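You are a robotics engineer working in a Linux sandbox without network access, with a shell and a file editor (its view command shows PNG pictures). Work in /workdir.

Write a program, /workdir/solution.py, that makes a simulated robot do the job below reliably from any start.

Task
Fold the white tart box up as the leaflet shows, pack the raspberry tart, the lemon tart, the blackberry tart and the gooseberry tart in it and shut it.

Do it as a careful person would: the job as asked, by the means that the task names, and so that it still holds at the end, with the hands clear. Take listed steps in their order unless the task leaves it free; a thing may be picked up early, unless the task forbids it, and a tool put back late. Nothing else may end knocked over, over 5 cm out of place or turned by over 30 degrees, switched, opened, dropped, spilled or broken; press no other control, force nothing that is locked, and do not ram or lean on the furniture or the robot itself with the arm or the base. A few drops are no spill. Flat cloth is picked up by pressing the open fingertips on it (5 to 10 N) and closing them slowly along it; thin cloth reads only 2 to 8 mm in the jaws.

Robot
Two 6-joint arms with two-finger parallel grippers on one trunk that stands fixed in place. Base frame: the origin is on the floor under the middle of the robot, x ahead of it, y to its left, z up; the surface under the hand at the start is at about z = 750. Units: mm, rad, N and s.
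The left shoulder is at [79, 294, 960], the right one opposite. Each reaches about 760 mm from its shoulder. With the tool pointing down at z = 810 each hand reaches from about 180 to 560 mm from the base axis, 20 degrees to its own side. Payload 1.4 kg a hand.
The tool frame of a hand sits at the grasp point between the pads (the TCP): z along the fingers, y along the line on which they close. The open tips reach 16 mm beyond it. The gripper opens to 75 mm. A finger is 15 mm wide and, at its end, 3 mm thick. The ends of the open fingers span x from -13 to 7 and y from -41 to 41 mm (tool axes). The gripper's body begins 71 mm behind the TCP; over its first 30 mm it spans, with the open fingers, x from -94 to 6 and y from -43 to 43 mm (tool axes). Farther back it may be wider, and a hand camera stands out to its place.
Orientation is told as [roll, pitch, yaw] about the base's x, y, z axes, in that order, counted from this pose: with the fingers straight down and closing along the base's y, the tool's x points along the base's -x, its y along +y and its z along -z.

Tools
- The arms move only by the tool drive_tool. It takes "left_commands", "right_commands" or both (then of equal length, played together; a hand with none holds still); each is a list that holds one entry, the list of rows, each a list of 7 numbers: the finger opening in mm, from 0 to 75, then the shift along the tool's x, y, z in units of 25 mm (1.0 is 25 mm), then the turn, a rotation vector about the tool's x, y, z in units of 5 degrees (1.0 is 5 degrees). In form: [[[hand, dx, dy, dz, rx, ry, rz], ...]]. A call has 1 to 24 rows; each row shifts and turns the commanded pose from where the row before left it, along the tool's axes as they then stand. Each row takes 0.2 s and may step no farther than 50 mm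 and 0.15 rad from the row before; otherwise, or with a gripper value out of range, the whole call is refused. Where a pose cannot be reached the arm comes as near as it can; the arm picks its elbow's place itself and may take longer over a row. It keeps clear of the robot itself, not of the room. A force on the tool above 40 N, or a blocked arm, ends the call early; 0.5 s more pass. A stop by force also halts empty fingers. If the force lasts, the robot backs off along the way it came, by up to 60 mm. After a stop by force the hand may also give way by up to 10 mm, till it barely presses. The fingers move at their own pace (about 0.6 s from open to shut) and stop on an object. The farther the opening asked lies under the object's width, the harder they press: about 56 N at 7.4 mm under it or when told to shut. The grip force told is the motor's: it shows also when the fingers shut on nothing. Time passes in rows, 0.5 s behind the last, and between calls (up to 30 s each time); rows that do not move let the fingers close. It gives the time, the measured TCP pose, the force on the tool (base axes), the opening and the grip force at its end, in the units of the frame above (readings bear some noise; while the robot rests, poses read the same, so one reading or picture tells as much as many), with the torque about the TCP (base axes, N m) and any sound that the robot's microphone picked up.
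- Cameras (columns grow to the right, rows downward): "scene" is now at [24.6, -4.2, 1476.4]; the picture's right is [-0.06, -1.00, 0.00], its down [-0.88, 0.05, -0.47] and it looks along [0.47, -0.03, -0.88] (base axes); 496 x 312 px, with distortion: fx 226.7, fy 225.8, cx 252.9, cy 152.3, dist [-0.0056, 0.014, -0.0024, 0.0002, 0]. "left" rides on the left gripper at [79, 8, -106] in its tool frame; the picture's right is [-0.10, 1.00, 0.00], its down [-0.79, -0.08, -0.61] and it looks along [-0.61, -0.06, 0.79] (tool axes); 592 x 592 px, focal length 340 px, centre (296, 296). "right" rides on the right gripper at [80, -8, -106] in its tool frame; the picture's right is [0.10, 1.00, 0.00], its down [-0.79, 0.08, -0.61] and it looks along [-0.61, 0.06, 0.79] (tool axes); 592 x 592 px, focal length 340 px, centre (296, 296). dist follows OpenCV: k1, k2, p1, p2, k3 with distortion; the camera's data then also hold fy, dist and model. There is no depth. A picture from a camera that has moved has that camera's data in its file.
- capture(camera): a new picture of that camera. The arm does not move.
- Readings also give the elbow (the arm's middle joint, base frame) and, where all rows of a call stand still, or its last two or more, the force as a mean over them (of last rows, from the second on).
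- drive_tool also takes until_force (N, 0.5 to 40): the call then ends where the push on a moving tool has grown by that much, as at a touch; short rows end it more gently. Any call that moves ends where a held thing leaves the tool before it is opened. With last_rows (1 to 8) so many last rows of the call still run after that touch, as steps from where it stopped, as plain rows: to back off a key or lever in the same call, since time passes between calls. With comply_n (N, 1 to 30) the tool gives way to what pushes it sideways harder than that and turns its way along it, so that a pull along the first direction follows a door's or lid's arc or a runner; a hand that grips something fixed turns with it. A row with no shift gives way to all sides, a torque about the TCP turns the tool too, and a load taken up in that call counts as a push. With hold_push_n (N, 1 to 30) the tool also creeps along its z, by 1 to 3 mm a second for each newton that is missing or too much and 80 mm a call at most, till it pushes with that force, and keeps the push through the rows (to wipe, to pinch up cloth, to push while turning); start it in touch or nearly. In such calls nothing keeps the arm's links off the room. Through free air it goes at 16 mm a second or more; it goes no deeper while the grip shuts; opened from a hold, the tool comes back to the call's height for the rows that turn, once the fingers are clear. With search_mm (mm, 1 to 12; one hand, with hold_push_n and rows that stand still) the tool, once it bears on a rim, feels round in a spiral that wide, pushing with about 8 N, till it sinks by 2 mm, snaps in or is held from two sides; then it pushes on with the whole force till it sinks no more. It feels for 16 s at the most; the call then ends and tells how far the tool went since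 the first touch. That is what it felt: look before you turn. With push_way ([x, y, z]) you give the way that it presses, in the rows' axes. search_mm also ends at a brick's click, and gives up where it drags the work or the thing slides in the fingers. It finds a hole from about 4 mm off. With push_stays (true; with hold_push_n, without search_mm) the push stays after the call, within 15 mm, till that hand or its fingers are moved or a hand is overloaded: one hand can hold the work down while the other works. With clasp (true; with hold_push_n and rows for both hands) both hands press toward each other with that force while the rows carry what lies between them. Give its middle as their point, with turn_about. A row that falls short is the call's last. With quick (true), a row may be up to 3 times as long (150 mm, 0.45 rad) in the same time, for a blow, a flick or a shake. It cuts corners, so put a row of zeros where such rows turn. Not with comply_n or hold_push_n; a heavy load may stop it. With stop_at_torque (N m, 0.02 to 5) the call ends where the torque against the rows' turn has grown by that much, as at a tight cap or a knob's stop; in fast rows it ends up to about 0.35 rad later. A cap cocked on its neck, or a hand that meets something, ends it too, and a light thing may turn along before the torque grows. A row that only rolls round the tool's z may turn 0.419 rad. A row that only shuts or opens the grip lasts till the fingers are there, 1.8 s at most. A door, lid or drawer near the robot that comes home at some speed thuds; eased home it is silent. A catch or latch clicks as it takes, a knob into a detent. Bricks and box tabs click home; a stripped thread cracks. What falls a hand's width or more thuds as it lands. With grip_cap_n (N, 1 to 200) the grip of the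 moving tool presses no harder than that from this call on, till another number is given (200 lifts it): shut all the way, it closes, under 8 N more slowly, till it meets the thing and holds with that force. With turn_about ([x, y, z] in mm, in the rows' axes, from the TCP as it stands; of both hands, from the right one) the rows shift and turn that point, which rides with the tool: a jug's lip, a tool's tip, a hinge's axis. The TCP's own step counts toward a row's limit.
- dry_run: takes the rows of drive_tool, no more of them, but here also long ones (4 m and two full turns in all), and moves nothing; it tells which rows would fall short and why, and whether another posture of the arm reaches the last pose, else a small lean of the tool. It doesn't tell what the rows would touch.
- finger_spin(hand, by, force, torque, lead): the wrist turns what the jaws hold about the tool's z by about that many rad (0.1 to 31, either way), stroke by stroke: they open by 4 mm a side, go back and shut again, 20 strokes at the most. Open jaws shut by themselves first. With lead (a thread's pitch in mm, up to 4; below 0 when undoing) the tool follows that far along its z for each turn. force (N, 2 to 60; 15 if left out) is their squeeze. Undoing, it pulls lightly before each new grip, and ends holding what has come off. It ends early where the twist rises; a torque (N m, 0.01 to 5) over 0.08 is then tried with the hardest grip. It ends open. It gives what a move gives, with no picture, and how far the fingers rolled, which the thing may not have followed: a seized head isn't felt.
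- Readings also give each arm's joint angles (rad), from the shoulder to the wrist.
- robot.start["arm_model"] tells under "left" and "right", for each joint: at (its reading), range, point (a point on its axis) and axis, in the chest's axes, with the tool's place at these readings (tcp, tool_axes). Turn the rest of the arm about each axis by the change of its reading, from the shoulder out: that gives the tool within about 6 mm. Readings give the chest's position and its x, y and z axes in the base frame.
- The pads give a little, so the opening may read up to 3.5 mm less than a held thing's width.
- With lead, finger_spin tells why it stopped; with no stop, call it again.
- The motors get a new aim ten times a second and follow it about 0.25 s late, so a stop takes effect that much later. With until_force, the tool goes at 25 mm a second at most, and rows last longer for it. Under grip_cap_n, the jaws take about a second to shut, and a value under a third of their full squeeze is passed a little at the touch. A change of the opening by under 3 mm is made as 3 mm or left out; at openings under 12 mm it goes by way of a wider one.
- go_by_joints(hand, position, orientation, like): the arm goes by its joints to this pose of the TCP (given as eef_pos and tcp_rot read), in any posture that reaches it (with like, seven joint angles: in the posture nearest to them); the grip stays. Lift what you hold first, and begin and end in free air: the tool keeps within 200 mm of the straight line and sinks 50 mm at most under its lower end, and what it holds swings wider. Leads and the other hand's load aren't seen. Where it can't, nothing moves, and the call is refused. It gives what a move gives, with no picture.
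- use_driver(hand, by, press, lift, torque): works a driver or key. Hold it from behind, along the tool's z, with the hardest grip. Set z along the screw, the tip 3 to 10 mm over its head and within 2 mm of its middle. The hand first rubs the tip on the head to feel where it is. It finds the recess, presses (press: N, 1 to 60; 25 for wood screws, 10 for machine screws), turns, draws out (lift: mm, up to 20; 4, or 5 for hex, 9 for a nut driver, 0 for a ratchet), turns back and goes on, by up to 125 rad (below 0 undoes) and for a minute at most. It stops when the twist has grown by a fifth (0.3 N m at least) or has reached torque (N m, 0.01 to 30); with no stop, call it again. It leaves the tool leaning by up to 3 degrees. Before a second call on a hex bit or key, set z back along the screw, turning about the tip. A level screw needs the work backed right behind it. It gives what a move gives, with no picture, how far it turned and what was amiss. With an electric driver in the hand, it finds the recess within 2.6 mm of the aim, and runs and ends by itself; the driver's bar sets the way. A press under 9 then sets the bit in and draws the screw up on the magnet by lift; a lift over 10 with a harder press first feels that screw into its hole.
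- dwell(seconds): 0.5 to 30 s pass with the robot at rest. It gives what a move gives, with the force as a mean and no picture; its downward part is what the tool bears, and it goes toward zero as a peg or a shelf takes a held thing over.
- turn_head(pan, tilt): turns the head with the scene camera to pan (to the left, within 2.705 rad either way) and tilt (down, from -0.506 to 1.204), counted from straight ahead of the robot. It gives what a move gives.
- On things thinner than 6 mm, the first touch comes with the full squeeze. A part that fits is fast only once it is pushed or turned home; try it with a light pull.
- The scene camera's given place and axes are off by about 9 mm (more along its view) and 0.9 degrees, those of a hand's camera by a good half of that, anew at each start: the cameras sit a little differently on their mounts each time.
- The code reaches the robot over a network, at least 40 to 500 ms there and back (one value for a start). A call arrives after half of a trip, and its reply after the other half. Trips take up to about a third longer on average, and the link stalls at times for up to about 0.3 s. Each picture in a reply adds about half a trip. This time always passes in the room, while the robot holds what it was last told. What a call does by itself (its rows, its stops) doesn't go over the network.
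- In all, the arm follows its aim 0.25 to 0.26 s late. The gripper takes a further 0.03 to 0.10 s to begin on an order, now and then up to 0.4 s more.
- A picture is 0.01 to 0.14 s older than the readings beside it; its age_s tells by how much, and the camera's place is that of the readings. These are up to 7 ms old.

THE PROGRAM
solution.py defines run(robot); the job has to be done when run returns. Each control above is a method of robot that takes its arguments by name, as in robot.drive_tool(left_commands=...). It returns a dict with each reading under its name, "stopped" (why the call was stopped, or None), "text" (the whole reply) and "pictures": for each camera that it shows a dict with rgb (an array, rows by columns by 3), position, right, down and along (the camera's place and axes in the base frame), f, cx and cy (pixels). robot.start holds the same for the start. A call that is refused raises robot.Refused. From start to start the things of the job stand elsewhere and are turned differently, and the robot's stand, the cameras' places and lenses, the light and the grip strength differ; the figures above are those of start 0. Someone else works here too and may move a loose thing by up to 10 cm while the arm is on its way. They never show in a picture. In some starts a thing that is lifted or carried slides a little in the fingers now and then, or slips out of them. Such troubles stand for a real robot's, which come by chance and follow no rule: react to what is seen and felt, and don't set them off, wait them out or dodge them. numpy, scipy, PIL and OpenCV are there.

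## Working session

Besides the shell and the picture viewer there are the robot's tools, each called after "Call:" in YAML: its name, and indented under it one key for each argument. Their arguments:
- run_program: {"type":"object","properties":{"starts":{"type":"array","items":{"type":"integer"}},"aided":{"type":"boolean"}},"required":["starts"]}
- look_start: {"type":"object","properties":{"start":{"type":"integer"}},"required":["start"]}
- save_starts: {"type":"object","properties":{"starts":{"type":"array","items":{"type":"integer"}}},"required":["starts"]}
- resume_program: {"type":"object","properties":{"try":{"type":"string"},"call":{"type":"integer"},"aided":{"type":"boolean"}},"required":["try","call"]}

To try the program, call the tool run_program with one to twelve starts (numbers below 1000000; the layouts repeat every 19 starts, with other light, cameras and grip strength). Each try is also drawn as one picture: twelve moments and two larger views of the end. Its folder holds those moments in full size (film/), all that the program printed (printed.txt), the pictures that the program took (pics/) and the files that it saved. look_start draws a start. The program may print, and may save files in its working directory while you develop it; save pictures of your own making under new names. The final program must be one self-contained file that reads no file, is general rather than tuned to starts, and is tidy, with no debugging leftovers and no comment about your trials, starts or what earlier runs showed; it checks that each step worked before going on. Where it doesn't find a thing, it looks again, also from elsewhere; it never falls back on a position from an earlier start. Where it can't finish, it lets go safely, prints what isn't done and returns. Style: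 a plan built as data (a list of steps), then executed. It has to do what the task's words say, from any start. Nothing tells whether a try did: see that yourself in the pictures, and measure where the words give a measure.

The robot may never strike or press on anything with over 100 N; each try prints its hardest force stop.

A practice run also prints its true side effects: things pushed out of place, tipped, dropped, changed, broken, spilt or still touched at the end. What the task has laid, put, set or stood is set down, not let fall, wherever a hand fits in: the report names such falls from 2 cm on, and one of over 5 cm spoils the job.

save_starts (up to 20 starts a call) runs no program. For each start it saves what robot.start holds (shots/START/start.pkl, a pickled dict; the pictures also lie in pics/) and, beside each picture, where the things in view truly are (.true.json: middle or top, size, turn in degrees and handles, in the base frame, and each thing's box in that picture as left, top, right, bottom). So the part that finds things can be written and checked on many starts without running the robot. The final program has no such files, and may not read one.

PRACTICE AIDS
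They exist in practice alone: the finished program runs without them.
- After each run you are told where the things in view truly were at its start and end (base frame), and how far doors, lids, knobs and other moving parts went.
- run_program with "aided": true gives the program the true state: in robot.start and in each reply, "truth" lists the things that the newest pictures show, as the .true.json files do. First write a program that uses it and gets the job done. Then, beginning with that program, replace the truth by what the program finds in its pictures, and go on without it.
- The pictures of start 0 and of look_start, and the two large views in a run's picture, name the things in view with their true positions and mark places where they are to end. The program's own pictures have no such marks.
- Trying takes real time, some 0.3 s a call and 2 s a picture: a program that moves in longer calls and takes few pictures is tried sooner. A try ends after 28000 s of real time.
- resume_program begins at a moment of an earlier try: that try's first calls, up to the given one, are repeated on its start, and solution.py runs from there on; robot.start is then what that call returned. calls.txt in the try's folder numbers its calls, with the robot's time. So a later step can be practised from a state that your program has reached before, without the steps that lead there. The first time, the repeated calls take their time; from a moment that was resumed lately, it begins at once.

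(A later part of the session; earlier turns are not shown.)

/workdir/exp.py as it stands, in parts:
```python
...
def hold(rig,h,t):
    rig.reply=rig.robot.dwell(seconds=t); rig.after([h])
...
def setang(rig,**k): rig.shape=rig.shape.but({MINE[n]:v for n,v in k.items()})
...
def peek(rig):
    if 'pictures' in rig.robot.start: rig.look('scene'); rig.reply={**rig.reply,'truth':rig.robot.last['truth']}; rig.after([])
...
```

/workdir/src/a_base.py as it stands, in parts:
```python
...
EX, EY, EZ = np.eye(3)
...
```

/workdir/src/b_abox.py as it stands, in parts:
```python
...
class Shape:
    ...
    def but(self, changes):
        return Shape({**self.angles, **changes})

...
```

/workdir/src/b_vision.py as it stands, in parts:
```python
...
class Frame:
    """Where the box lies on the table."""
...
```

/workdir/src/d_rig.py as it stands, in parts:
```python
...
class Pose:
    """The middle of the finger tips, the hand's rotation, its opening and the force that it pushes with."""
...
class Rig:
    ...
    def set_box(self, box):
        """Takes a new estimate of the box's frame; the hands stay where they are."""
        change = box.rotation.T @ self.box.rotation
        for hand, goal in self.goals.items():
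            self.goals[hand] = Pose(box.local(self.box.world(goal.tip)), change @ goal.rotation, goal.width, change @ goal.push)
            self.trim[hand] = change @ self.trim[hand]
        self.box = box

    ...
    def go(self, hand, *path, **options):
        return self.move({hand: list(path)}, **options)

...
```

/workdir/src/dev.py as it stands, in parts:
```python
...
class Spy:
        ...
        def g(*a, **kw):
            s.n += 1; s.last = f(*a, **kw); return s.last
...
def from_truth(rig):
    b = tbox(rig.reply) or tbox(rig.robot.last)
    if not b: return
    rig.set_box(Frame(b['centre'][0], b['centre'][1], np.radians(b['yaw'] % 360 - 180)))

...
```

```bash
cd /workdir; L2X='s/ (FS|NS|FW|IW|WT|NFe|FFe|FWg|NW)[0-9]+//g;' ./l2 60 | cut -c1-170
```

```text
/workdir/runs/081_start14
shut 21 25 (315, 70, 45, 30, 40) (270, 55, 0)
#332 l g[0,111,64] e[-3,3,-0] w50 F[-4,2,1] B416,-135,751,0 FL53 
#333 l g[0,96,34] e[-1,1,2] w50 F[-4,3,1] B416,-135,751,0 FL53 
travel gap 5
#334 l g[0,96,34] e[0,-0,3] w50 F[-3,2,1] B416,-135,751,0 FL53 LID-2 
#335 l g[0,96,34] e[1,-0,3] w50 F[-2,2,2] B416,-135,751,0 FL53 LID-2 
#336 l g[0,96,34] e[1,-0,3] w50 F[-2,2,1] B417,-134,752,0 FL53 LID3 
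#337 l g[0,96,34] e[1,-0,2] w50 F[-2,2,2] B418,-137,759,1 tilt5 FL53 LID9 
#338 l g[0,96,34] e[2,0,2] w50 F[-1,1,1] B422,-133,751,1 BW90 FL53 LID63 
#339 l g[0,96,34] e[2,0,2] w50 F[-1,1,1] B422,-133,752,1 BW90 FL53 LID63 
pick 41 (0, (25, 0, 0))
[57, 30, 10, 17, 41, 47]
#340 l g[0,141,54] e[1,0,0] w50 F[4,-2,-3] B422,-132,751,1 BW90 FL53 LID62 
#341 l g[0,75,160] e[-0,0,3] w45 F[-7,5,-2] B422,-131,751,1 BW90 FL53 LID62 
#342 l g[0,75,87] e[-2,1,2] w45 F[-2,2,2] B423,-136,751,1 BW90 FL59 LID71 
#343 B423,-136,751,1 BW90 FL59 LID71 
pick 59 (0, (90, 25, 0))
#344 r g[0,-14,139] e[7,0,1] w0 F[1,1,-3] B423,-136,751,1 BW90 FL59 LID71 
#345 r g[-10,-110,68] e[4,0,-0] w50 F[-5,1,0] B423,-136,751,1 BW90 FL59 LID72 
#346 r g[0,-122,68] e[3,-0,-1] w50 F[-5,1,1] B423,-137,751,1 BW90 FL59 LID72 
#347 r g[0,-97,38] e[0,-5,-1] w50 F[1,-5,7] B423,-136,751,0 BW90 FL60 LID72 
#348 r g[0,-97,38] e[0,-5,-1] w50 F[1,-5,7] B423,-136,751,0 BW90 FL60 LID72 
#349 l g[0,68,87] e[0,-0,5] w45 F[-3,4,2] B424,-135,751,0 BW90 FL78 LID69 
#350 r g[0,-97,38] e[1,-4,-1] w50 F[0,-3,4] B424,-135,751,0 BW90 FL78 LID69 
#351 l g[0,61,87] e[0,-2,5] w45 F[-8,8,1] B424,-135,751,0 BW90 FL94 LID68 
#352 r g[0,-97,38] e[1,-4,-1] w50 F[0,-3,6] B424,-135,751,0 BW90 FL94 LID68 
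#353 l g[0,55,87] e[0,-1,5] w45 F[-8,8,1] B424,-135,751,0 BW90 FL103 LID68 
#354 r g[0,-97,38] e[1,-4,-1] w50 F[0,-4,5] B424,-135,751,0 BW90 FL103 LID68 
#355 l g[0,57,68] e[0,1,4] w46 F[-2,2,2] B424,-135,751,0 BW90 FL98 LID76 
#356 r g[0,-97,38] e[1,-4,-1] w50 F[-1,-3,5] B424,-135,751,0 BW90 FL98 LID76 
#357 l g[-1,71,69] e[0,0,0] w45 F[1,-1,0] B422,-127,751,0 BW86 FL91 LID82 stopped in row 4 (left hand): the held thing left the tool; the commanded pose is now the measur
#358 r g[0,-97,38] e[2,-2,-1] w50 F[0,0,1] B422,-127,751,0 BW86 FL91 LID82 stopped in row 4 (left hand): the held thing left the tool; the commanded pose is now the measu
#359 l g[0,82,42] e[-2,-8,17] w44 F[3,2,17] B423,-126,751,0 BW87 FL92 LID84 
#360 l g[0,82,42] e[-2,-8,17] w44 F[3,2,17] B423,-126,751,0 BW87 FL92 LID84 
#361 l g[0,92,112] e[2,-2,-1] w45 F[0,0,-3] B423,-123,751,-1 BW87 FL91 LID84 
#362 r g[0,-122,68] e[4,-2,-3] w50 F[0,1,-3] B423,-123,751,-1 BW87 FL91 LID84 
#363 B423,-123,751,-1 BW87 FL91 LID84 
#364 r g[0,-122,68] e[2,-3,-1] w50 F[2,0,-1] B423,-123,751,-1 BW87 FL91 LID84 
#365 B423,-123,751,-1 BW87 FL91 LID84 
```

View /workdir/runs/081_start14/film.png

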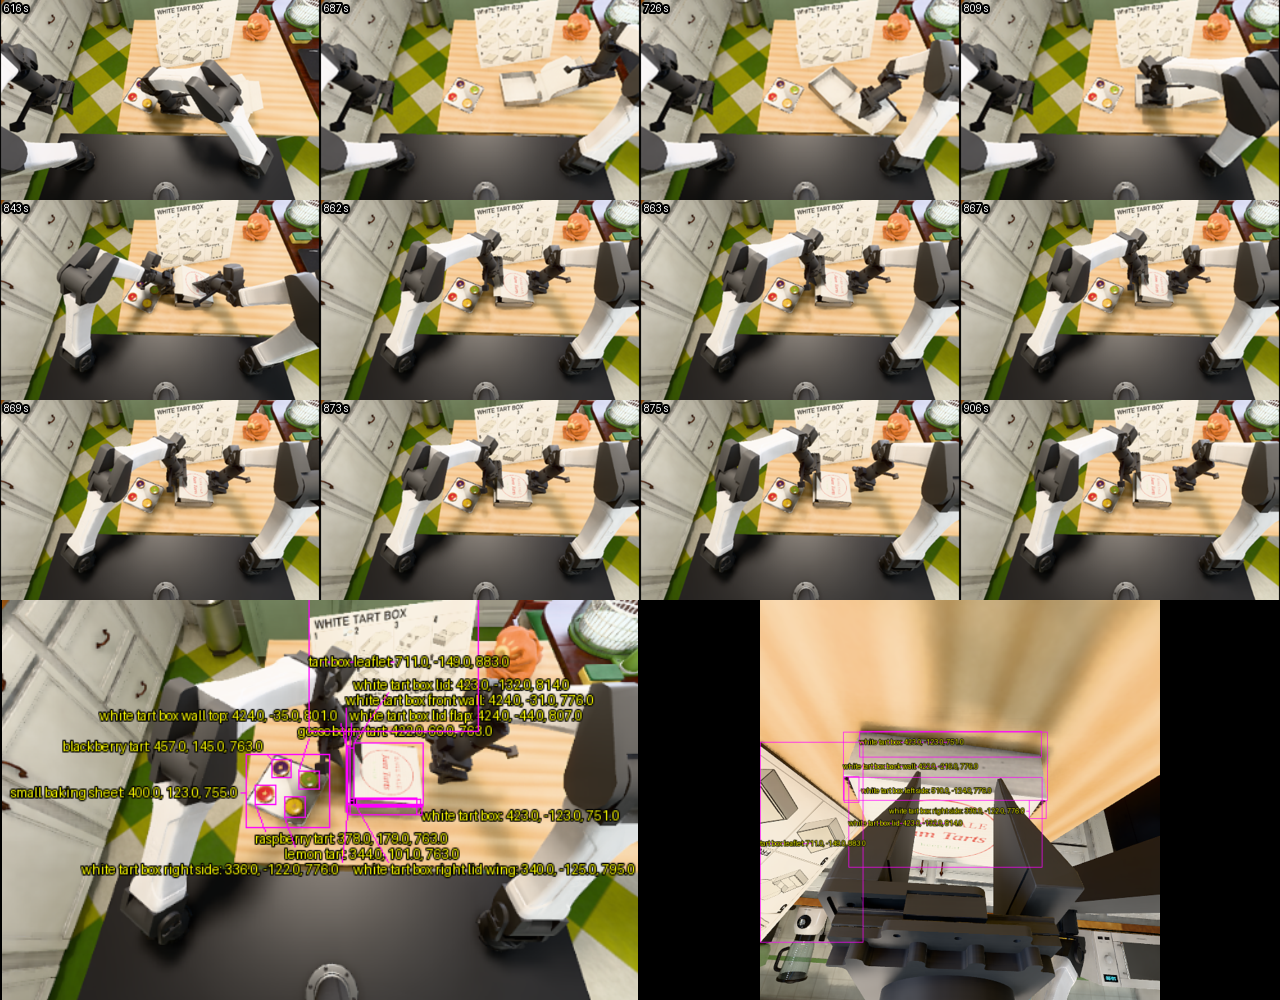

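```bash
cd /workdir; ./x 081 364 <<'E'
from_truth(rig); rig.set_box(Frame(*(rig.box.values+[3,0,0]))); setang(rig,BW=87,FL=91,NW=88,FWg=90,LID=85)
l='left'; g=rig.goals[l]; p=Pose([0,62,95],g.rotation,0)
rig.go(l,g.but(shift=EZ*30),p)
for z in (65,58,52): rig.go(l,p.but(tip=[0,62,z]),speed=5,rest=2); peek(rig)
rig.go(l,p.but(tip=[0,62,52],push=[0,0,-10]),rest=3); hold(rig,l,10); peek(rig)
rig.go(l,p.but(tip=[0,62,52]),p.but(tip=[0,62,65]),speed=5); rig.go(l,p.but(tip=[0,90,130])); peek(rig)
for i in range(3): hold(rig,l,30); peek(rig)
E
```

```text
runs/081_start14/ck_at_364.pkl
fake ok
```

Call:
resume_program:
  try: "081_start14"
  call: 364
  aided: true

```text
start 14: the program ran to its end; ended at 1020 s after 19 calls; force stops 0; side effects: none; picture: runs/082_start14/film.png
truly, at the start (base frame, mm): white tart box middle [350.0, -206.0, 751.0], turned 161.0 degrees; raspberry tart middle [378.0, 179.0, 763.0], turned -114.0 degrees; white tart box inside top [349.0, -208.0, 753.0], turned 161.0 degrees; lemon tart middle [343.0, 100.0, 763.0], turned -114.0 degrees; blackberry tart middle [456.0, 145.0, 763.0], turned -114.0 degrees; gooseberry tart middle [422.0, 66.0, 763.0], turned -114.0 degrees; small baking sheet middle [400.0, 123.0, 755.0], turned -114.0 degrees; white tart box right front ear middle [284.0, -59.0, 751.0], turned to -0.0 degrees (shut 90.0, open 0.0); white tart box right side middle [245.0, -170.0, 751.0], turned to 0.0 degrees (shut 90.0, open 0.0); white tart box front wall middle [388.0, -96.0, 751.0], turned to -0.0 degrees (shut 90.0, open 0.0); white tart box wall top middle [397.0, -70.0, 751.0], turned to -0.0 degrees (shut 90.0, open 0.0); white tart box inner wall middle [406.0, -44.0, 751.0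], turned to 0.0 degrees (shut 90.0, open 0.0); white tart box right back ear middle [207.0, -279.0, 751.0], turned to 0.0 degrees (shut 90.0, open 0.0); white tart box left front ear middle [493.0, -131.0, 751.0], turned to -0.0 degrees (shut 90.0, open 0.0); white tart box left side middle [455.0, -242.0, 751.0], turned to 0.0 degrees (shut 90.0, open 0.0); white tart box back wall middle [312.0, -316.0, 751.0], turned to -0.0 degrees (shut 90.0, open 0.0)
truly, at the end (base frame, mm): white tart box middle [423.0, -121.0, 751.0], turned 180.0 degrees; raspberry tart middle [378.0, 179.0, 763.0], turned -114.0 degrees; lemon tart middle [344.0, 101.0, 763.0], turned -114.0 degrees; blackberry tart middle [457.0, 145.0, 763.0], turned -114.0 degrees; gooseberry tart middle [422.0, 66.0, 763.0], turned -114.0 degrees; white tart box back wall middle [423.0, -214.0, 776.0], turned to 87.5 degrees (shut 90.0, open 0.0); white tart box wall top middle [424.0, -33.0, 801.0], turned to 82.0 degrees (shut 90.0, open 0.0); white tart box inner wall middle [424.0, -36.0, 777.0], turned to 98.4 degrees (shut 90.0, open 0.0); white tart box front wall middle [424.0, -30.0, 776.0], turned to 89.6 degrees (shut 90.0, open 0.0); white tart box lid flap middle [424.0, -41.0, 774.0], turned to 83.5 degrees (shut 90.0, open 0.0); white tart box lid middle [423.0, -129.0, 797.0], turned to 94.6 degrees (shut 90.0, open 0.0); white tart box right lid wing middle [341.0, -125.0, 778.0], turned to 87.9 degrees (shut 90.0, open 0.0); white tart box right side middle [337.0, -121.0, 776.0], turned to 89.6 degrees (shut 90.0, open 0.0); white tart box left side middle [510.0, -122.0, 776.0], turned to 89.6 degrees (shut 90.0, open 0.0); small baking sheet middle [400.0, 123.0, 755.0], turned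 -113.0 degrees; tart box leaflet middle [711.0, -149.0, 883.0], turned -78.0 degrees
truly, parts that move: white tart box right front ear turns from 90 (shut) to 0 (open) degrees: -0 at the start, -0 to 90.8 on the way, 89.6 at the end; white tart box right side turns from 90 (shut) to 0 (open) degrees: 0 at the start, 0 to 89.6 on the way, 89.6 at the end; white tart box front wall turns from 90 (shut) to 0 (open) degrees: -0 at the start, -0 to 90.5 on the way, 89.6 at the end; white tart box wall top turns from 90 (shut) to 0 (open) degrees: -0 at the start, -0 to 82 on the way, 82 at the end; white tart box inner wall turns from 90 (shut) to 0 (open) degrees: 0 at the start, 0 to 98.6 on the way, 98.4 at the end; white tart box right back ear turns from 90 (shut) to 0 (open) degrees: 0 at the start, 0 to 90 on the way, 89.4 at the end; white tart box left front ear turns from 90 (shut) to 0 (open) degrees: -0 at the start, -0 to -0 on the way, -0 at the end; white tart box left side turns from 90 (shut) to 0 (open) degrees: 0 at the start, 0 to 89.6 on the way, 89.6 at the end
```

```bash
cd /workdir; L2X='s/ (FS|NS|FW|IW|NFe|FFe|FWg|NW)[0-9]+//g;' ./l2 60 | cut -c1-170
```

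```text
/workdir/runs/082_start14
#365 l g[0,62,95] e[-0,2,-0] w0 F[-8,5,-1] B423,-123,751,-1 BW87 FL91 LID84 WT80 
#366 l g[0,62,65] e[-1,0,1] w0 F[0,1,2] B423,-123,751,-1 BW87 FL90 LID87 WT80 
#367 B423,-123,751,-1 BW87 FL90 LID87 WT80 
#368 l g[0,62,58] e[-1,0,1] w0 F[-4,3,2] B423,-123,751,-1 BW87 FL90 LID89 WT80 
#369 l g[0,62,58] e[-1,0,1] w0 F[-4,3,2] B423,-123,751,-1 BW87 FL90 LID89 WT80 
#370 l g[0,62,52] e[-1,0,2] w0 F[0,1,3] B423,-124,751,-1 BW87 FL88 LID91 WT80 
#371 l g[0,62,52] e[-1,0,2] w0 F[0,1,3] B423,-124,751,-1 BW87 FL88 LID91 WT80 
#372 l g[0,62,52] e[1,3,-6] w0 F[3,-2,11] B423,-121,751,0 BW88 FL83 LID95 WT82 
#373 l g[0,62,52] e[1,3,-6] w0 F[2,-1,10] B423,-121,751,0 BW88 FL84 LID95 WT82 
#374 l g[0,62,52] e[1,3,-6] w0 F[2,-1,10] B423,-121,751,0 BW88 FL84 LID95 WT82 
#375 l g[0,62,65] e[0,1,-2] w0 F[2,-1,-2] B423,-121,751,0 BW88 FL84 LID95 WT82 
#376 l g[0,90,130] e[1,-1,-1] w0 F[0,-1,-3] B423,-121,751,0 BW88 FL84 LID95 WT82 
#377 B423,-121,751,0 BW88 FL84 LID95 WT82 
#378 l g[0,90,130] e[-0,0,2] w0 F[1,-1,-1] B423,-121,751,0 BW88 FL84 LID95 WT82 
#379 B423,-121,751,0 BW88 FL84 LID95 WT82 
#380 l g[0,90,130] e[-0,0,2] w0 F[1,0,0] B423,-121,751,0 BW88 FL84 LID95 WT82 
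#381 B423,-121,751,0 BW88 FL84 LID95 WT82 
#382 l g[0,90,130] e[-0,0,2] w0 F[0,0,-1] B423,-121,751,0 BW88 FL84 LID95 WT82 
#383 B423,-121,751,0 BW88 FL84 LID95 WT82 
```

```bash
cd /workdir; cat src/a_base.py; sed -n '70,$p' src/b_abox.py; cat src/b_vision.py
```

```text
import cv2
import numpy as np
from scipy.linalg import block_diag
from scipy.ndimage import map_coordinates
from scipy.optimize import least_squares
from scipy.spatial.transform import Rotation

HANDS = ("left", "right")
TABLE = 750.0
CARD = 3.0
DOWN = np.diag([-1.0, 1.0, -1.0])
TIP = np.array([1.0, 0.0, 16.0])
EX, EY, EZ = np.eye(3)


class Trouble(Exception):
    """A step that cannot be finished."""


def turn(vector):
    """The rotation matrix of a rotation vector."""
    x, y, z = vector
    angle = np.sqrt(x * x + y * y + z * z)
    if angle < 1e-9:
        return np.eye(3)
    k = np.array([[0, -z, y], [z, 0, -x], [-y, x, 0]]) / angle
    return np.eye(3) + np.sin(angle) * k + (1 - np.cos(angle)) * k @ k


def about(axis, degrees):
    return turn(np.asarray(axis, float) * np.radians(degrees))


def rotvec(matrix):
    return Rotation.from_matrix(matrix).as_rotvec()


def orthonormal(matrix):
    u, _, vt = np.linalg.svd(matrix)
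    return u @ vt


def read_pose(reply, hand):
    rotation = Rotation.from_euler("xyz", reply[hand + "_tcp_rot"]).as_matrix() @ DOWN
    return np.array(reply[hand + "_eef_pos"], float), rotation


class Chain:
    """The kinematics of one arm as its motors read it."""

    JOINTS = [0, 1, 3, 4, 5, 6]
    # The give of each joint in rad per N m: in its motor, which the readings show, and behind it, which they don't.
    GIVE = np.array([1 / 300] * 3 + [1 / 11] * 3)
    HIDDEN_GIVE = np.array([0.0012, 0.0012, 0.0016, 0.0065, 0.0065, 0.0065])
    # How far friction lets each joint trail its command.
    FRICTION = np.array([0.0005, 0.003, 0.003, 0.008, 0.009, 0.009])

    def __init__(self, start, hand):
        model = start["arm_model"][hand]
        axes, origin = np.array(start["chest axes"]).T, np.array(start["chest position"])
        self.at = np.array(model["at"])[self.JOINTS]
        self.limits = np.array(model["range"])[self.JOINTS]
        self.points = np.array(model["point"])[self.JOINTS] @ axes.T + origin
        self.axes = np.array(model["axis"])[self.JOINTS] @ axes.T
        self.axes /= np.linalg.norm(self.axes, axis=1)[:, None]
        self.tcp = axes @ np.array(model["tcp"]) + origin
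        self.tool = orthonormal(axes @ np.array(model["tool_axes"]).T)

    def forward(self, q):
        """TCP position and rotation, and each joint's point and axis."""
        rotation, shift = np.eye(3), np.zeros(3)
        points, axes = np.empty((6, 3)), np.empty((6, 3))
        for i in range(6):
            points[i], axes[i] = rotation @ self.points[i] + shift, rotation @ self.axes[i]
            rotation = rotation @ turn(self.axes[i] * (q[i] - self.at[i]))
            shift = points[i] - rotation @ self.points[i]
        return rotation @ self.tcp + shift, rotation @ self.tool, points, axes

    def inverse(self, position, rotation, q):
        """The joint angles near q for a TCP pose, or None."""
        q = np.array(q, float)
        for _ in range(25):
            p, r, points, axes = self.forward(q)
            miss = np.r_[(position - p) / 200, rotvec(rotation @ r.T)]
            if np.abs(miss).max() < 2e-4:
                return q
            jac = np.r_[np.cross(axes, p - points).T / 200, axes.T]
            step = np.linalg.solve(jac.T @ jac + 1e-4 * np.eye(6), jac.T @ miss)
            q += step * min(1.0, 0.5 / np.abs(step).max())
            q[2] = max(q[2], 0.3)
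        return None

    def postures(self, positions, rotations):
        """The joint angles for many TCP poses at once, in closed form, and where the wrist then is."""
        tcp, tool, points, axes = self.forward(np.zeros(6))
        side = axes[0, 2]
        centre = np.array([points[5, 0], points[0, 1], points[5, 2]])
        upper, fore, last = points[2] - points[1], points[3] - points[2], centre[2] - points[3, 2]
        wrist = positions + rotations @ (tool.T @ (centre - tcp))
        out = wrist - points[0]
        azimuth = np.arctan2(out[..., 1], out[..., 0])
        ahead = np.stack([np.cos(azimuth), np.sin(azimuth), 0 * azimuth], -1)
        x, y, z = np.moveaxis(np.stack([ahead, np.cross(EZ, ahead) * side, 0 * ahead + EZ], -2) @ rotations, -1, 0)
        pitch = np.arctan2(z[..., 0], z[..., 2]) % (2 * np.pi)
        roll = np.arctan2(x[..., 2] * np.sin(pitch) - x[..., 0] * np.cos(pitch),
                          y[..., 0] * np.cos(pitch) - y[..., 2] * np.sin(pitch))
        roll = (side * -np.pi / 2 - side * roll + np.pi) % (2 * np.pi) - np.pi
        far = np.hypot(out[..., 0], out[..., 1]) - last * np.sin(pitch) - (points[1, 0] - points[0, 0])
        high = wrist[..., 2] - last * np.cos(pitch) - points[1, 2]
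        a, b = np.hypot(upper[0], upper[2]), np.hypot(fore[0], fore[2])
        bend = np.arccos(np.clip((far ** 2 + high ** 2 - a * a - b * b) / (2 * a * b), -1, 1))
        shoulder = np.arctan2(far, high) - np.arctan2(b * np.sin(bend), a + b * np.cos(bend))
        elbow = bend - np.arctan2(fore[0], fore[2])
        return np.stack([azimuth * side, shoulder, elbow, pitch - shoulder - elbow, np.arccos(np.clip(z[..., 1], -1, 1)), roll], -1), wrist

    def room(self, q):
        """How far the joints are from their nearest stop, or from the stretched elbow."""
        return np.minimum(np.minimum(q - self.limits[:, 0], self.limits[:, 1] - q).min(-1), q[..., 2] - 0.4)

    def effort(self, q, push):
        """The joints' torques with which the finger tips push with this force."""
        position, rotation, points, axes = self.forward(q)
        return np.cross(axes, position + rotation @ TIP - points) @ push / 1000

    def weight(self, q):
        """The torque of the links' weight on each joint."""
        _, rotation, points, axes = self.forward(q)
        centres = [(points[1] + points[2]) / 2, (points[2] + points[3]) / 2, points[4], points[5] + rotation[:, 2] * 45]
        torque = np.zeros(6)
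        for centre, mass, last in zip(centres, (1.5, 1.0, 0.8, 0.75), (2, 3, 4, 6)):
            arm = centre - points[:last]
            torque[:last] += mass * 9.81e-3 * (arm[:, 0] * axes[:last, 1] - arm[:, 1] * axes[:last, 0])
        return torque
        """The corners of each piece's two faces."""
        for name, panel in PANELS.items():
            for piece in panel[3]:
                yield [self.point(name, np.c_[piece, np.full(len(piece), z)]) for z in (0.0, CARD)]

    def edges(self):
        """For all edge samples: the point, the way out of the panel and the panel's normal."""
        parts = [(self.point(name, samples[:, 0]), samples[:, 1] @ self.places[name][0].T,
                  np.tile(self.places[name][0][:, 2], (len(samples), 1))) for name, samples in SAMPLES.items()]
        return [np.concatenate(part) for part in zip(*parts)]
class View:
    """A picture and the pose of its camera."""

    def __init__(self, picture):
        self.rgb = np.ascontiguousarray(picture["rgb"])
        self.focal = np.array([picture["f"], picture.get("fy", picture["f"])])
        self.centre = np.array([picture["cx"], picture["cy"]])
        self.dist = np.array(picture.get("dist", np.zeros(5)), float)
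        self.position = np.array(picture["position"], float)
        self.rotation = orthonormal(np.array([picture["right"], picture["down"], picture["along"]]).T)
        self.size = np.array(self.rgb.shape[1::-1])

    def project(self, points, pose=None):
        position, rotation = pose or (self.position, self.rotation)
        local = (points - position) @ rotation
        depth = np.maximum(local[..., 2], 1e-3)
        x, y = local[..., 0] / depth, local[..., 1] / depth
        if self.dist.any():
            k1, k2, p1, p2, k3 = self.dist
            r2 = np.minimum(x * x + y * y, 3.0)
            k = 1 + r2 * (k1 + r2 * (k2 + r2 * k3))
            x, y = x * k + 2 * p1 * x * y + p2 * (r2 + 2 * x * x), y * k + p1 * (r2 + 2 * y * y) + 2 * p2 * x * y
        return np.stack([x, y], -1) * self.focal + self.centre

    def rays(self, pixels):
        xy = (np.asarray(pixels, float) - self.centre) / self.focal
        if self.dist.any():
            xy = cv2.undistortPoints(xy.reshape(-1, 1, 2), np.eye(3), self.dist).reshape(xy.shape)
        return np.concatenate([xy, np.ones(xy.shape[:-1] + (1,))], -1) @ self.rotation.T

    def on_level(self, pixels, z):
        rays = self.rays(pixels)
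        return self.position + rays * ((z - self.position[2]) / rays[..., 2])[..., None]

    def inside(self, pixels, border=4):
        return ((pixels > border) & (pixels < self.size - 1 - border)).all(-1)

    def whiteness(self, blur=0.8):
        """High on the card, low on the wood."""
        return np.log(cv2.GaussianBlur(self.rgb[..., 2].astype(np.float32), (0, 0), blur) + 20)

    def dark(self):
        """Where the black parts of the robot are."""
        value = self.rgb.max(2)
        mask = (value < 0.5 * np.percentile(value, 75)).astype(np.uint8)
        return cv2.dilate(cv2.morphologyEx(mask, cv2.MORPH_OPEN, np.ones((7, 7))), np.ones((9, 9))) > 0


class Frame:
    """Where the box lies on the table."""

    def __init__(self, x, y, yaw):
        self.values = np.array([x, y, yaw], float)
        self.origin, self.rotation = np.array([x, y, TABLE]), turn([0, 0, yaw])

    def world(self, points):
        return np.asarray(points, float) @ self.rotation.T + self.origin

    def local(self, points):
        return (np.asarray(points, float) - self.origin) @ self.rotation


def in_front(view, pose, polygon):
    """The part of a polygon that lies before the camera."""
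    depth = (polygon - pose[0]) @ pose[1][:, 2] - 15
    kept = []
    for i in range(len(polygon)):
        if depth[i - 1] * depth[i] < 0:
            kept.append(polygon[i] + (polygon[i - 1] - polygon[i]) * depth[i] / (depth[i] - depth[i - 1]))
        if depth[i] >= 0:
            kept.append(polygon[i])
    return kept


def silhouette(view, pose, shape):
    """The pixels that the card covers."""
    mask = np.zeros(view.size[::-1], np.uint8)
    for faces in shape.faces():
        corners = in_front(view, pose, faces[0]) + in_front(view, pose, faces[1])
        if len(corners) > 2:
            pixels = np.round(view.project(np.array(corners), pose) * 4).astype(np.int32)
            cv2.fillConvexPoly(mask, cv2.convexHull(pixels), 1, shift=2)
    return mask > 0


class Outline:
    """Those edge samples of a shape that a camera sees against the background."""

    def __init__(self, view, pose, shape, hidden):
        points, out, normals = shape.edges()
        along = np.cross(out, normals)
        pixels = view.project(points, pose)
        tangent = view.project(points + along, pose) - pixels
        length = np.linalg.norm(tangent, axis=1) + 1e-9
        across = np.c_[-tangent[:, 1], tangent[:, 0]] / length[:, None]
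        across *= np.sign(((view.project(points + out, pose) - pixels) * across).sum(1))[:, None]
        face = np.sign(((view.project(points + normals, pose) - pixels) * across).sum(1)) * CARD / 2
        points = points + normals * face[:, None]
        pixels, covered = view.project(points, pose), silhouette(view, pose, shape)
        seen = view.inside(pixels, 8) & ((points - pose[0]) @ pose[1][:, 2] > 30)
        for mask, offset in ((hidden, 0), (covered, 2.5), (covered, 5)):
            columns, rows = np.round(pixels[seen] + across[seen] * offset).astype(int).T
            seen[seen] = ~mask[rows, columns]
        self.seen, self.face = seen, face[seen, None]
        self.points, self.pixels, self.across = points[seen], pixels[seen], across[seen]
        self.weight = np.minimum(length[seen], 1.0)

    def on(self, shape):
        """The same samples with the creases at other angles."""
        points, _, normals = shape.edges()
        return points[self.seen] + normals[self.seen] * self.face


def nearest_steps(white, pixels, across, reach):
    """The strongest step from card to wood within reach of each pixel, and a weight for it."""
    offsets = np.arange(-reach - 1, reach + 1.01, 0.25)
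    line = pixels[:, None] + across[:, None] * offsets[None, :, None]
    profile = map_coordinates(white, [line[..., 1], line[..., 0]], order=1, mode="nearest")
    steps = profile[:, :-8] - profile[:, 8:]
    best, height = steps.argmax(1), steps.max(1)
    weight = np.clip(height / 0.12, 0, 1) * (height > 0.035) * (best > 0) * (best < steps.shape[1] - 1)
    return pixels + across * offsets[4:-4][best][:, None], weight


class Fit:
    """A camera's pose in the box frame and the card's shape, fitted to the card's edges in a picture."""

    def __init__(self, view, pose, shape, spread):
        self.view, self.pose, self.shape = view, pose, shape
        self.white, self.hidden = view.whiteness(), view.dark()
        self.guess, self.prior = pose, np.diag(np.array(spread, float) ** -2)
        self.share, self.count, self.covariance = 0.0, 0.0, None

    def outline(self):
        return Outline(self.view, self.pose, self.shape, self.hidden)

    def search(self, positions, rotations, blur):
        """How well the outline lies on edges from each of these camera poses."""
        outline = self.outline()
        some = slice(None, None, len(outline.points) // 150 + 1)
        smooth = cv2.GaussianBlur(self.white, (0, 0), blur)
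        slope = np.stack([cv2.Sobel(smooth, cv2.CV_32F, 1, 0), cv2.Sobel(smooth, cv2.CV_32F, 0, 1)], -1) * blur / 8
        slope[self.hidden] = slope[[0, -1]] = slope[:, [0, -1]] = 0
        pixels = self.view.project(outline.points[some], (positions[:, None], rotations))
        pixels = np.clip(pixels + 0.5, 0, self.view.size - 1).astype(int)
        rise = -(slope[pixels[..., 1], pixels[..., 0]] * outline.across[some]).sum(-1)
        return np.clip(rise, -0.036, 0.036) @ outline.weight[some]

    def refine(self, reaches, free=()):
        """Draws the outline onto the edges within ever smaller reaches; free names the creases that may turn."""
        first = self.shape
        for reach in reaches:
            outline = self.outline()
            if outline.weight.sum() < 12:
                self.share = 0.0
                return
            found, weight = nearest_steps(self.white, outline.pixels, outline.across, reach)
            turned = [outline.on(self.shape.but({name: self.shape.angles[name] + 1})) - outline.points for name in free]
            change = np.zeros(len(free))
            for _ in range(3):
                position, rotation = self.pose
                points = outline.points + sum(way * degrees for way, degrees in zip(turned, change))
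                local, normal = (points - position) @ rotation, outline.across
                miss = ((self.view.project(points, self.pose) - found) * normal).sum(1)
                pull = np.c_[normal, -(normal * local[:, :2]).sum(1) / local[:, 2]] * self.view.focal[0] / local[:, 2:] @ rotation.T
                jac = np.column_stack([np.cross(pull, points - position), -pull] + [(pull * way).sum(1) for way in turned])
                trust = weight * outline.weight / (1 + (4 * miss / reach) ** 2)
                prior = block_diag(self.prior, np.eye(len(free)) / 3.0 ** 2)
                away = np.r_[rotvec(rotation @ self.guess[1].T), position - self.guess[0],
                             np.array([self.shape.angles[name] - first.angles[name] for name in free]) + change]
                information = jac.T @ (jac * trust[:, None]) / 4 + prior
                step = -np.linalg.solve(information, jac.T @ (trust * miss) / 4 + prior @ away)
                self.pose, change = (position + step[3:6], turn(step[:3]) @ rotation), change + step[6:]
            self.shape = self.shape.but({name: self.shape.angles[name] + degrees for name, degrees in zip(free, change)})
        self.count = outline.weight @ ((np.abs(miss) < 1.3) & (weight > 0))
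        self.share = self.count / max(outline.weight.sum(), 30)
        self.covariance = np.linalg.inv(information)[:6, :6]

    def best_of(self, positions, rotations, blur, free=()):
        """Tries the most promising of these camera poses and keeps the one that fits best."""
        score, shape, tried = self.search(positions, rotations, blur), self.shape, []
        points = self.outline().points[::10]
        if len(points) < 2:
            return self
        pixels = self.view.project(points, (positions[:, None], rotations))
        for _ in range(4):
            best = score.argmax()
            score[np.median(np.linalg.norm(pixels - pixels[best], axis=2), axis=1) < 4 * blur] = -np.inf
            self.pose, self.shape = (positions[best], rotations[best]), shape
            self.refine([4 * blur, 3 * blur, 2 * blur, 1.5 * blur, 3, 2.5, 2.5], free)
            tried.append((self.share, self.count, self.pose, self.shape, self.covariance))
            if self.share > 0.8:
                break
        self.share, self.count, self.pose, self.shape, self.covariance = max(tried, key=lambda entry: entry[0])
        return self


def lattice(*spans):
    """All combinations of values from -reach to reach, for pairs of reach and step."""
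    axes = [np.arange(-round(reach / step), round(reach / step) + 1) * step for reach, step in spans]
    return np.stack(np.meshgrid(*axes), -1).reshape(-1, len(spans))


def fit_camera(view, box, span):
    """Fits a hand's camera to the flat blank when the hand may point elsewhere by span (rad)."""
    position, rotation = box.local(view.position), box.rotation.T @ view.rotation
    turns = Rotation.from_rotvec(lattice((span, 0.012), (span, 0.012), (0.05, 0.025))).as_matrix()
    fit = Fit(view, (position, rotation), Shape({}), [0.05] * 3 + [8.0] * 3)
    return fit.best_of(np.tile(position, (len(turns), 1)), rotation @ turns, 3.0)


def fit_box(view, box, shape, reach, swing, free=()):
    """Fits the card when it may have slid by reach (mm) and turned by swing (degrees)."""
    position, rotation = box.local(view.position), box.rotation.T @ view.rotation
    fit = Fit(view, (position, rotation), shape, [0.015, 0.015, 1.0, 100.0, 100.0, 2.0])
    points = fit.outline().points
    if len(points) < 12:
        return fit
    distance = np.linalg.norm(points - position, axis=1)
    pivot = np.average(points, 0, distance ** -2) * [1, 1, 0]
    step = max(reach / 11, np.percentile(distance, 25) * 5 / view.focal[0])
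    moves = lattice((reach, step), (reach, step), (np.radians(swing), step / 150))
    turns = Rotation.from_rotvec(moves[:, 2:] * EZ).as_matrix()
    blur = 0.55 * step * view.focal[0] / np.percentile(distance, 25)
    return fit.best_of(turns @ (position - pivot) + pivot + moves * [1, 1, 0], turns @ rotation, blur, free)


def find_finger_tips(pictures):
    """The pixels of the two open finger tips, from pictures with changing backgrounds."""
    value = np.median([cv2.GaussianBlur(p.max(2).astype(np.float32), (0, 0), 0.6) for p in pictures], 0)
    tips = []
    for left in (140, 330):
        window = cv2.resize(value[210:330, left:left + 120], None, fx=4, fy=4, interpolation=cv2.INTER_LINEAR)
        level = (np.percentile(window, 4) + np.percentile(window, 70)) / 2
        _, labels = cv2.connectedComponents((window < level).astype(np.uint8))
        lowest = labels[-1][labels[-1] > 0]
        if not len(lowest):
            return None
        rows, columns = np.nonzero(labels == np.bincount(lowest).argmax())
        if rows.min() < 8:
            return None
        tips.append([left + (columns[rows <= rows.min() + 10].mean() - 1.5) / 4, 210 + (rows.min() - 2) / 4])
    return np.array(tips)
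```

```bash
cd /workdir; cat src/c_arm.py; cat mkx.py; cat fake.py
```

```text
def hand_balls(width):
    """The hand as balls (x, y, z, radius) in the tool frame."""
    finger = [(1, 1, 12, 4), (-3, 2, 0, 7), (-1, 4, -16, 7), (-16, 4, -14, 8), (-2, 6, -34, 9), (-22, 7, -32, 10),
              (-38, 7, -36, 9), (-3, 10, -54, 10), (-28, 10, -54, 12), (-56, 10, -54, 11), (-84, 10, -60, 11)]
    balls = [(x, side * (y + width / 2), z, r) for x, y, z, r in finger for side in (-1, 1)]
    balls += [(x, y, -80, 17) for x in (-10, -44, -78) for y in (-28, 0, 28)]
    balls += [(-44, 0, z, 31) for z in (-112, -140, -168)] + [(79, 0, -112, 21), (45, 0, -120, 9), (15, 0, -122, 9)]
    return np.array(balls, float)


def gap_between(a, b):
    """The least distance between two sets of balls."""
    return (np.linalg.norm(a[:, None, :3] - b[None, :, :3], axis=2) - a[:, None, 3] - b[None, :, 3]).min()


class Arm:
    """One arm: its command, and the errors between what its motors read and where it truly is."""

    # Joint offsets, sag of three joints per N m, turn and shift of the camera on its mount.
    PRIOR = np.r_[np.zeros(6), 0.0012, 0.0016, 0.0065, np.zeros(6)]
    SPREAD = np.r_[np.full(6, 0.035), 0.0007, 0.0007, 0.002, np.full(3, 0.007), np.full(3, 4.0)]
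    TIP_CORNER = np.array([5.9, 1.7, 15.7])

    def __init__(self, start, hand):
        self.hand, self.chain = hand, Chain(start, hand)
        self.errors = self.PRIOR.copy()
        self.command = read_pose(start, hand)
        self.q, self.lead = self.joints(start), np.zeros(6)
        view = View(start["pictures"][hand])
        position, rotation = self.command
        self.mount = rotation.T @ (view.position - position), rotation.T @ view.rotation
        self.sightings, self.touches, self.tips = [], [], None

    def joints(self, reply):
        q = np.array(reply[self.hand + "_joint angles"])[Chain.JOINTS]
        exact = self.chain.inverse(*read_pose(reply, self.hand), q)
        return q if exact is None else exact

    def bend(self, weight, errors):
        return errors[:6] + np.r_[0, errors[6:9], 0, 0] * weight

    def true_pose(self, q, errors=None, weight=None):
        errors = self.errors if errors is None else errors
        weight = self.chain.weight(q) if weight is None else weight
        return self.chain.forward(q + self.bend(weight, errors))[:2]

    def camera_on(self, pose, errors=None):
        errors = self.errors if errors is None else errors
        return pose[0] + pose[1] @ (self.mount[0] + errors[12:]), pose[1] @ self.mount[1] @ turn(errors[9:12])

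    def solve(self, position, rotation, q):
        """The motor angles that truly put the TCP at this pose, or None."""
        bend = self.bend(self.chain.weight(q), self.errors)
        true = self.chain.inverse(position, rotation, q + bend)
        return None if true is None else true - self.bend(self.chain.weight(true - bend), self.errors)

    def balls(self, q, width):
        """The hand, wrist and forearm as balls in the base frame."""
        position, rotation, points, _ = self.chain.forward(q + self.errors[:6])
        balls = hand_balls(width)
        balls[:, :3] = balls[:, :3] @ rotation.T + position
        links = [np.r_[points[2] + (points[3] - points[2]) * share, 42] for share in np.linspace(0, 1, 7)]
        return np.vstack([balls, np.r_[points[4], 42], np.r_[(points[3] + points[4]) / 2, 40]] + links)

    def body_gap(self, q, width):
        """How far the hand and wrist are from the robot's platform and from the arms' feet."""
        x, y, z, radius = self.balls(q, width)[:-7].T
        platform = np.hypot(np.maximum(x - 146, 0), np.maximum(z - 835, 0))
        foot = np.hypot(np.maximum(np.hypot(x - 60, np.abs(y) - 300) - 40, 0), np.maximum(z - 990, 0))
        return (np.minimum(platform, foot) - radius).min()

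    def misfits(self, errors, box):
        """Everything that was seen and felt against the model, in standard deviations."""
        parts = [(errors - self.PRIOR) / self.SPREAD]
        for q, weight, position, rotation, whiten in self.sightings:
            p, r = self.camera_on(self.true_pose(q, errors, weight), errors)
            parts.append(whiten @ np.r_[rotvec(box.rotation.T @ r @ rotation.T), box.local(p) - position])
        for q, weight, corner, z in self.touches:
            p, r = self.true_pose(q, errors, weight)
            parts.append([((p + r @ corner)[2] - z) / 0.7])
        if self.tips is not None:
            view, pixels, width = self.tips
            corners = np.array([self.TIP_CORNER * [1, side, 1] + [0, side * width / 2, 0] for side in (-1, 1)])
            parts.append((view.project(corners, self.camera_on((np.zeros(3), np.eye(3)), errors)) - pixels).ravel() / 1.0)
        return np.concatenate(parts)

    def add_sighting(self, q, fit):
        covariance = fit.covariance + np.diag([0.003 ** 2] * 3 + [0.8 ** 2] * 3)
        self.sightings.append((q, self.chain.weight(q), *fit.pose, np.linalg.inv(np.linalg.cholesky(covariance))))


def calibrate(arms, box, guess):
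    """Fits both arms' errors and the blank's place to all sightings; gives the blank's frame."""
    spread = np.array([10.0, 10.0, 0.03])

    def misfits(x):
        frame = Frame(*x[30:])
        return np.concatenate([arm.misfits(x[15 * i:15 * i + 15], frame) for i, arm in enumerate(arms)]
                              + [(x[30:] - guess.values) / spread])

    x = np.concatenate([arm.errors for arm in arms] + [box.values])
    x = least_squares(misfits, x, x_scale=np.r_[Arm.SPREAD, Arm.SPREAD, spread], loss="soft_l1", f_scale=2.0, max_nfev=12).x
    for i, arm in enumerate(arms):
        arm.errors = x[15 * i:15 * i + 15]
    return Frame(*x[30:])
"""mkx.py [run-glob checkpoint]: builds solution.py from src + dev + exp.py"""
import sys,glob,base64
s='\n\n'.join(open(f).read() for f in sorted(glob.glob('src/[a-z]_*.py'))+['src/dev.py','exp.py'])
if len(sys.argv)>2:
    f=sorted(glob.glob(f'runs/{sys.argv[1]}*/ck_'+(f'at_{sys.argv[2]}.pkl' if sys.argv[2].isdigit() else f'{sys.argv[2]}_*.pkl')))[-1]; print(f)
    s+=f"\nRESUME={base64.b64encode(open(f,'rb').read())!r}\n"
open('solution.py','w').write(s); compile(s,'s','exec')
"""kinematic stand-in: checks reach and arm-arm clearance of a resumed experiment"""
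import runpy,sys,os,numpy as np,pickle,traceback
G=runpy.run_path('solution.py'); g=G['run'].__globals__
os.makedirs('/tmp/fk',exist_ok=True); os.chdir('/tmp/fk'); open('log.txt','w')
class Fake:
    class Refused(Exception): pass
    start={}
    def rep(s):
        r={'text':'','stopped':None,'t':0}
        for h,a in s.rig.arms.items():
            p,R=a.chain.forward(a.q)[:2]
            r[h+'_eef_pos']=p; r[h+'_tcp_rot']=g['Rotation'].from_matrix(R@g['DOWN']).as_euler('xyz'); r[h+'_joint angles']=np.insert(a.q,2,0)
            r[h+'_width']=s.rig.goals[h].width; r[h+'_contact_force']=[0,0,0]; r[h+'_gripper_force']=0; r[h+'_ft_torque']=[0,0,0]
        return r
    def __getattr__(s,k): return lambda **kw: s.rep()
F=Fake(); old=g['restore']
def restore(robot):
    rig,e=old(robot); F.rig=rig; A0.update(oa(rig.reply)); return rig,e
import collections; A0={}; oa=g['angles']; g['angles']=lambda r:collections.defaultdict(lambda:30.,A0); g['restore']=restore; g['checkpoint']=lambda *a,**k:None
Rig=g['Rig']; rows_for=Rig.rows_for; pend={}
def rf(self,hand,poses):
    o=rows_for(self,hand,poses); pend[hand]=o; return o
Rig.rows_for=rf
def after(self,hands):
    self.reply=F.rep(); n=len(pend[hands[0]][0]); worst=1e9; low=1e9
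    for i in range(n):
        B=[a.balls(pend[h][1][i][0],pend[h][0][i][0]) if h in hands else a.balls(a.q,self.goals[h].width) for h,a in self.arms.items()]
        worst=min(worst,g['gap_between'](*B)); low=min([low]+[(b[4:,2]-b[4:,3]).min()-750 for b,h in zip(B,self.arms) if not self.goals[h].push.any()])
    body=min(self.arms[h].body_gap(x[0],40) for h in hands for x in pend[h][1])
    if worst<30 or low<-1 or body<30: print('call',self.robot.n,hands,'gap',round(worst),'low',round(low),'body',round(body))
if 'drag' in g:
    od=g['drag']
    def nd(rig,h,x,y,th,*a,**k): od(rig,h,x,y,th,*a,**k); rig.set_box(g['Frame'](x,y,np.radians(th)))
    g['drag']=nd
Rig.after=after; Rig.look=lambda s,c: s.robot.capture(camera=c)
try: G['run'](F); print('fake ok')
except Exception as e: print('FAKE FAIL',repr(e),[f'{f.name}:{f.line[:80]}' for f in traceback.extract_tb(e.__traceback__)[1:-2]][-3:])
```

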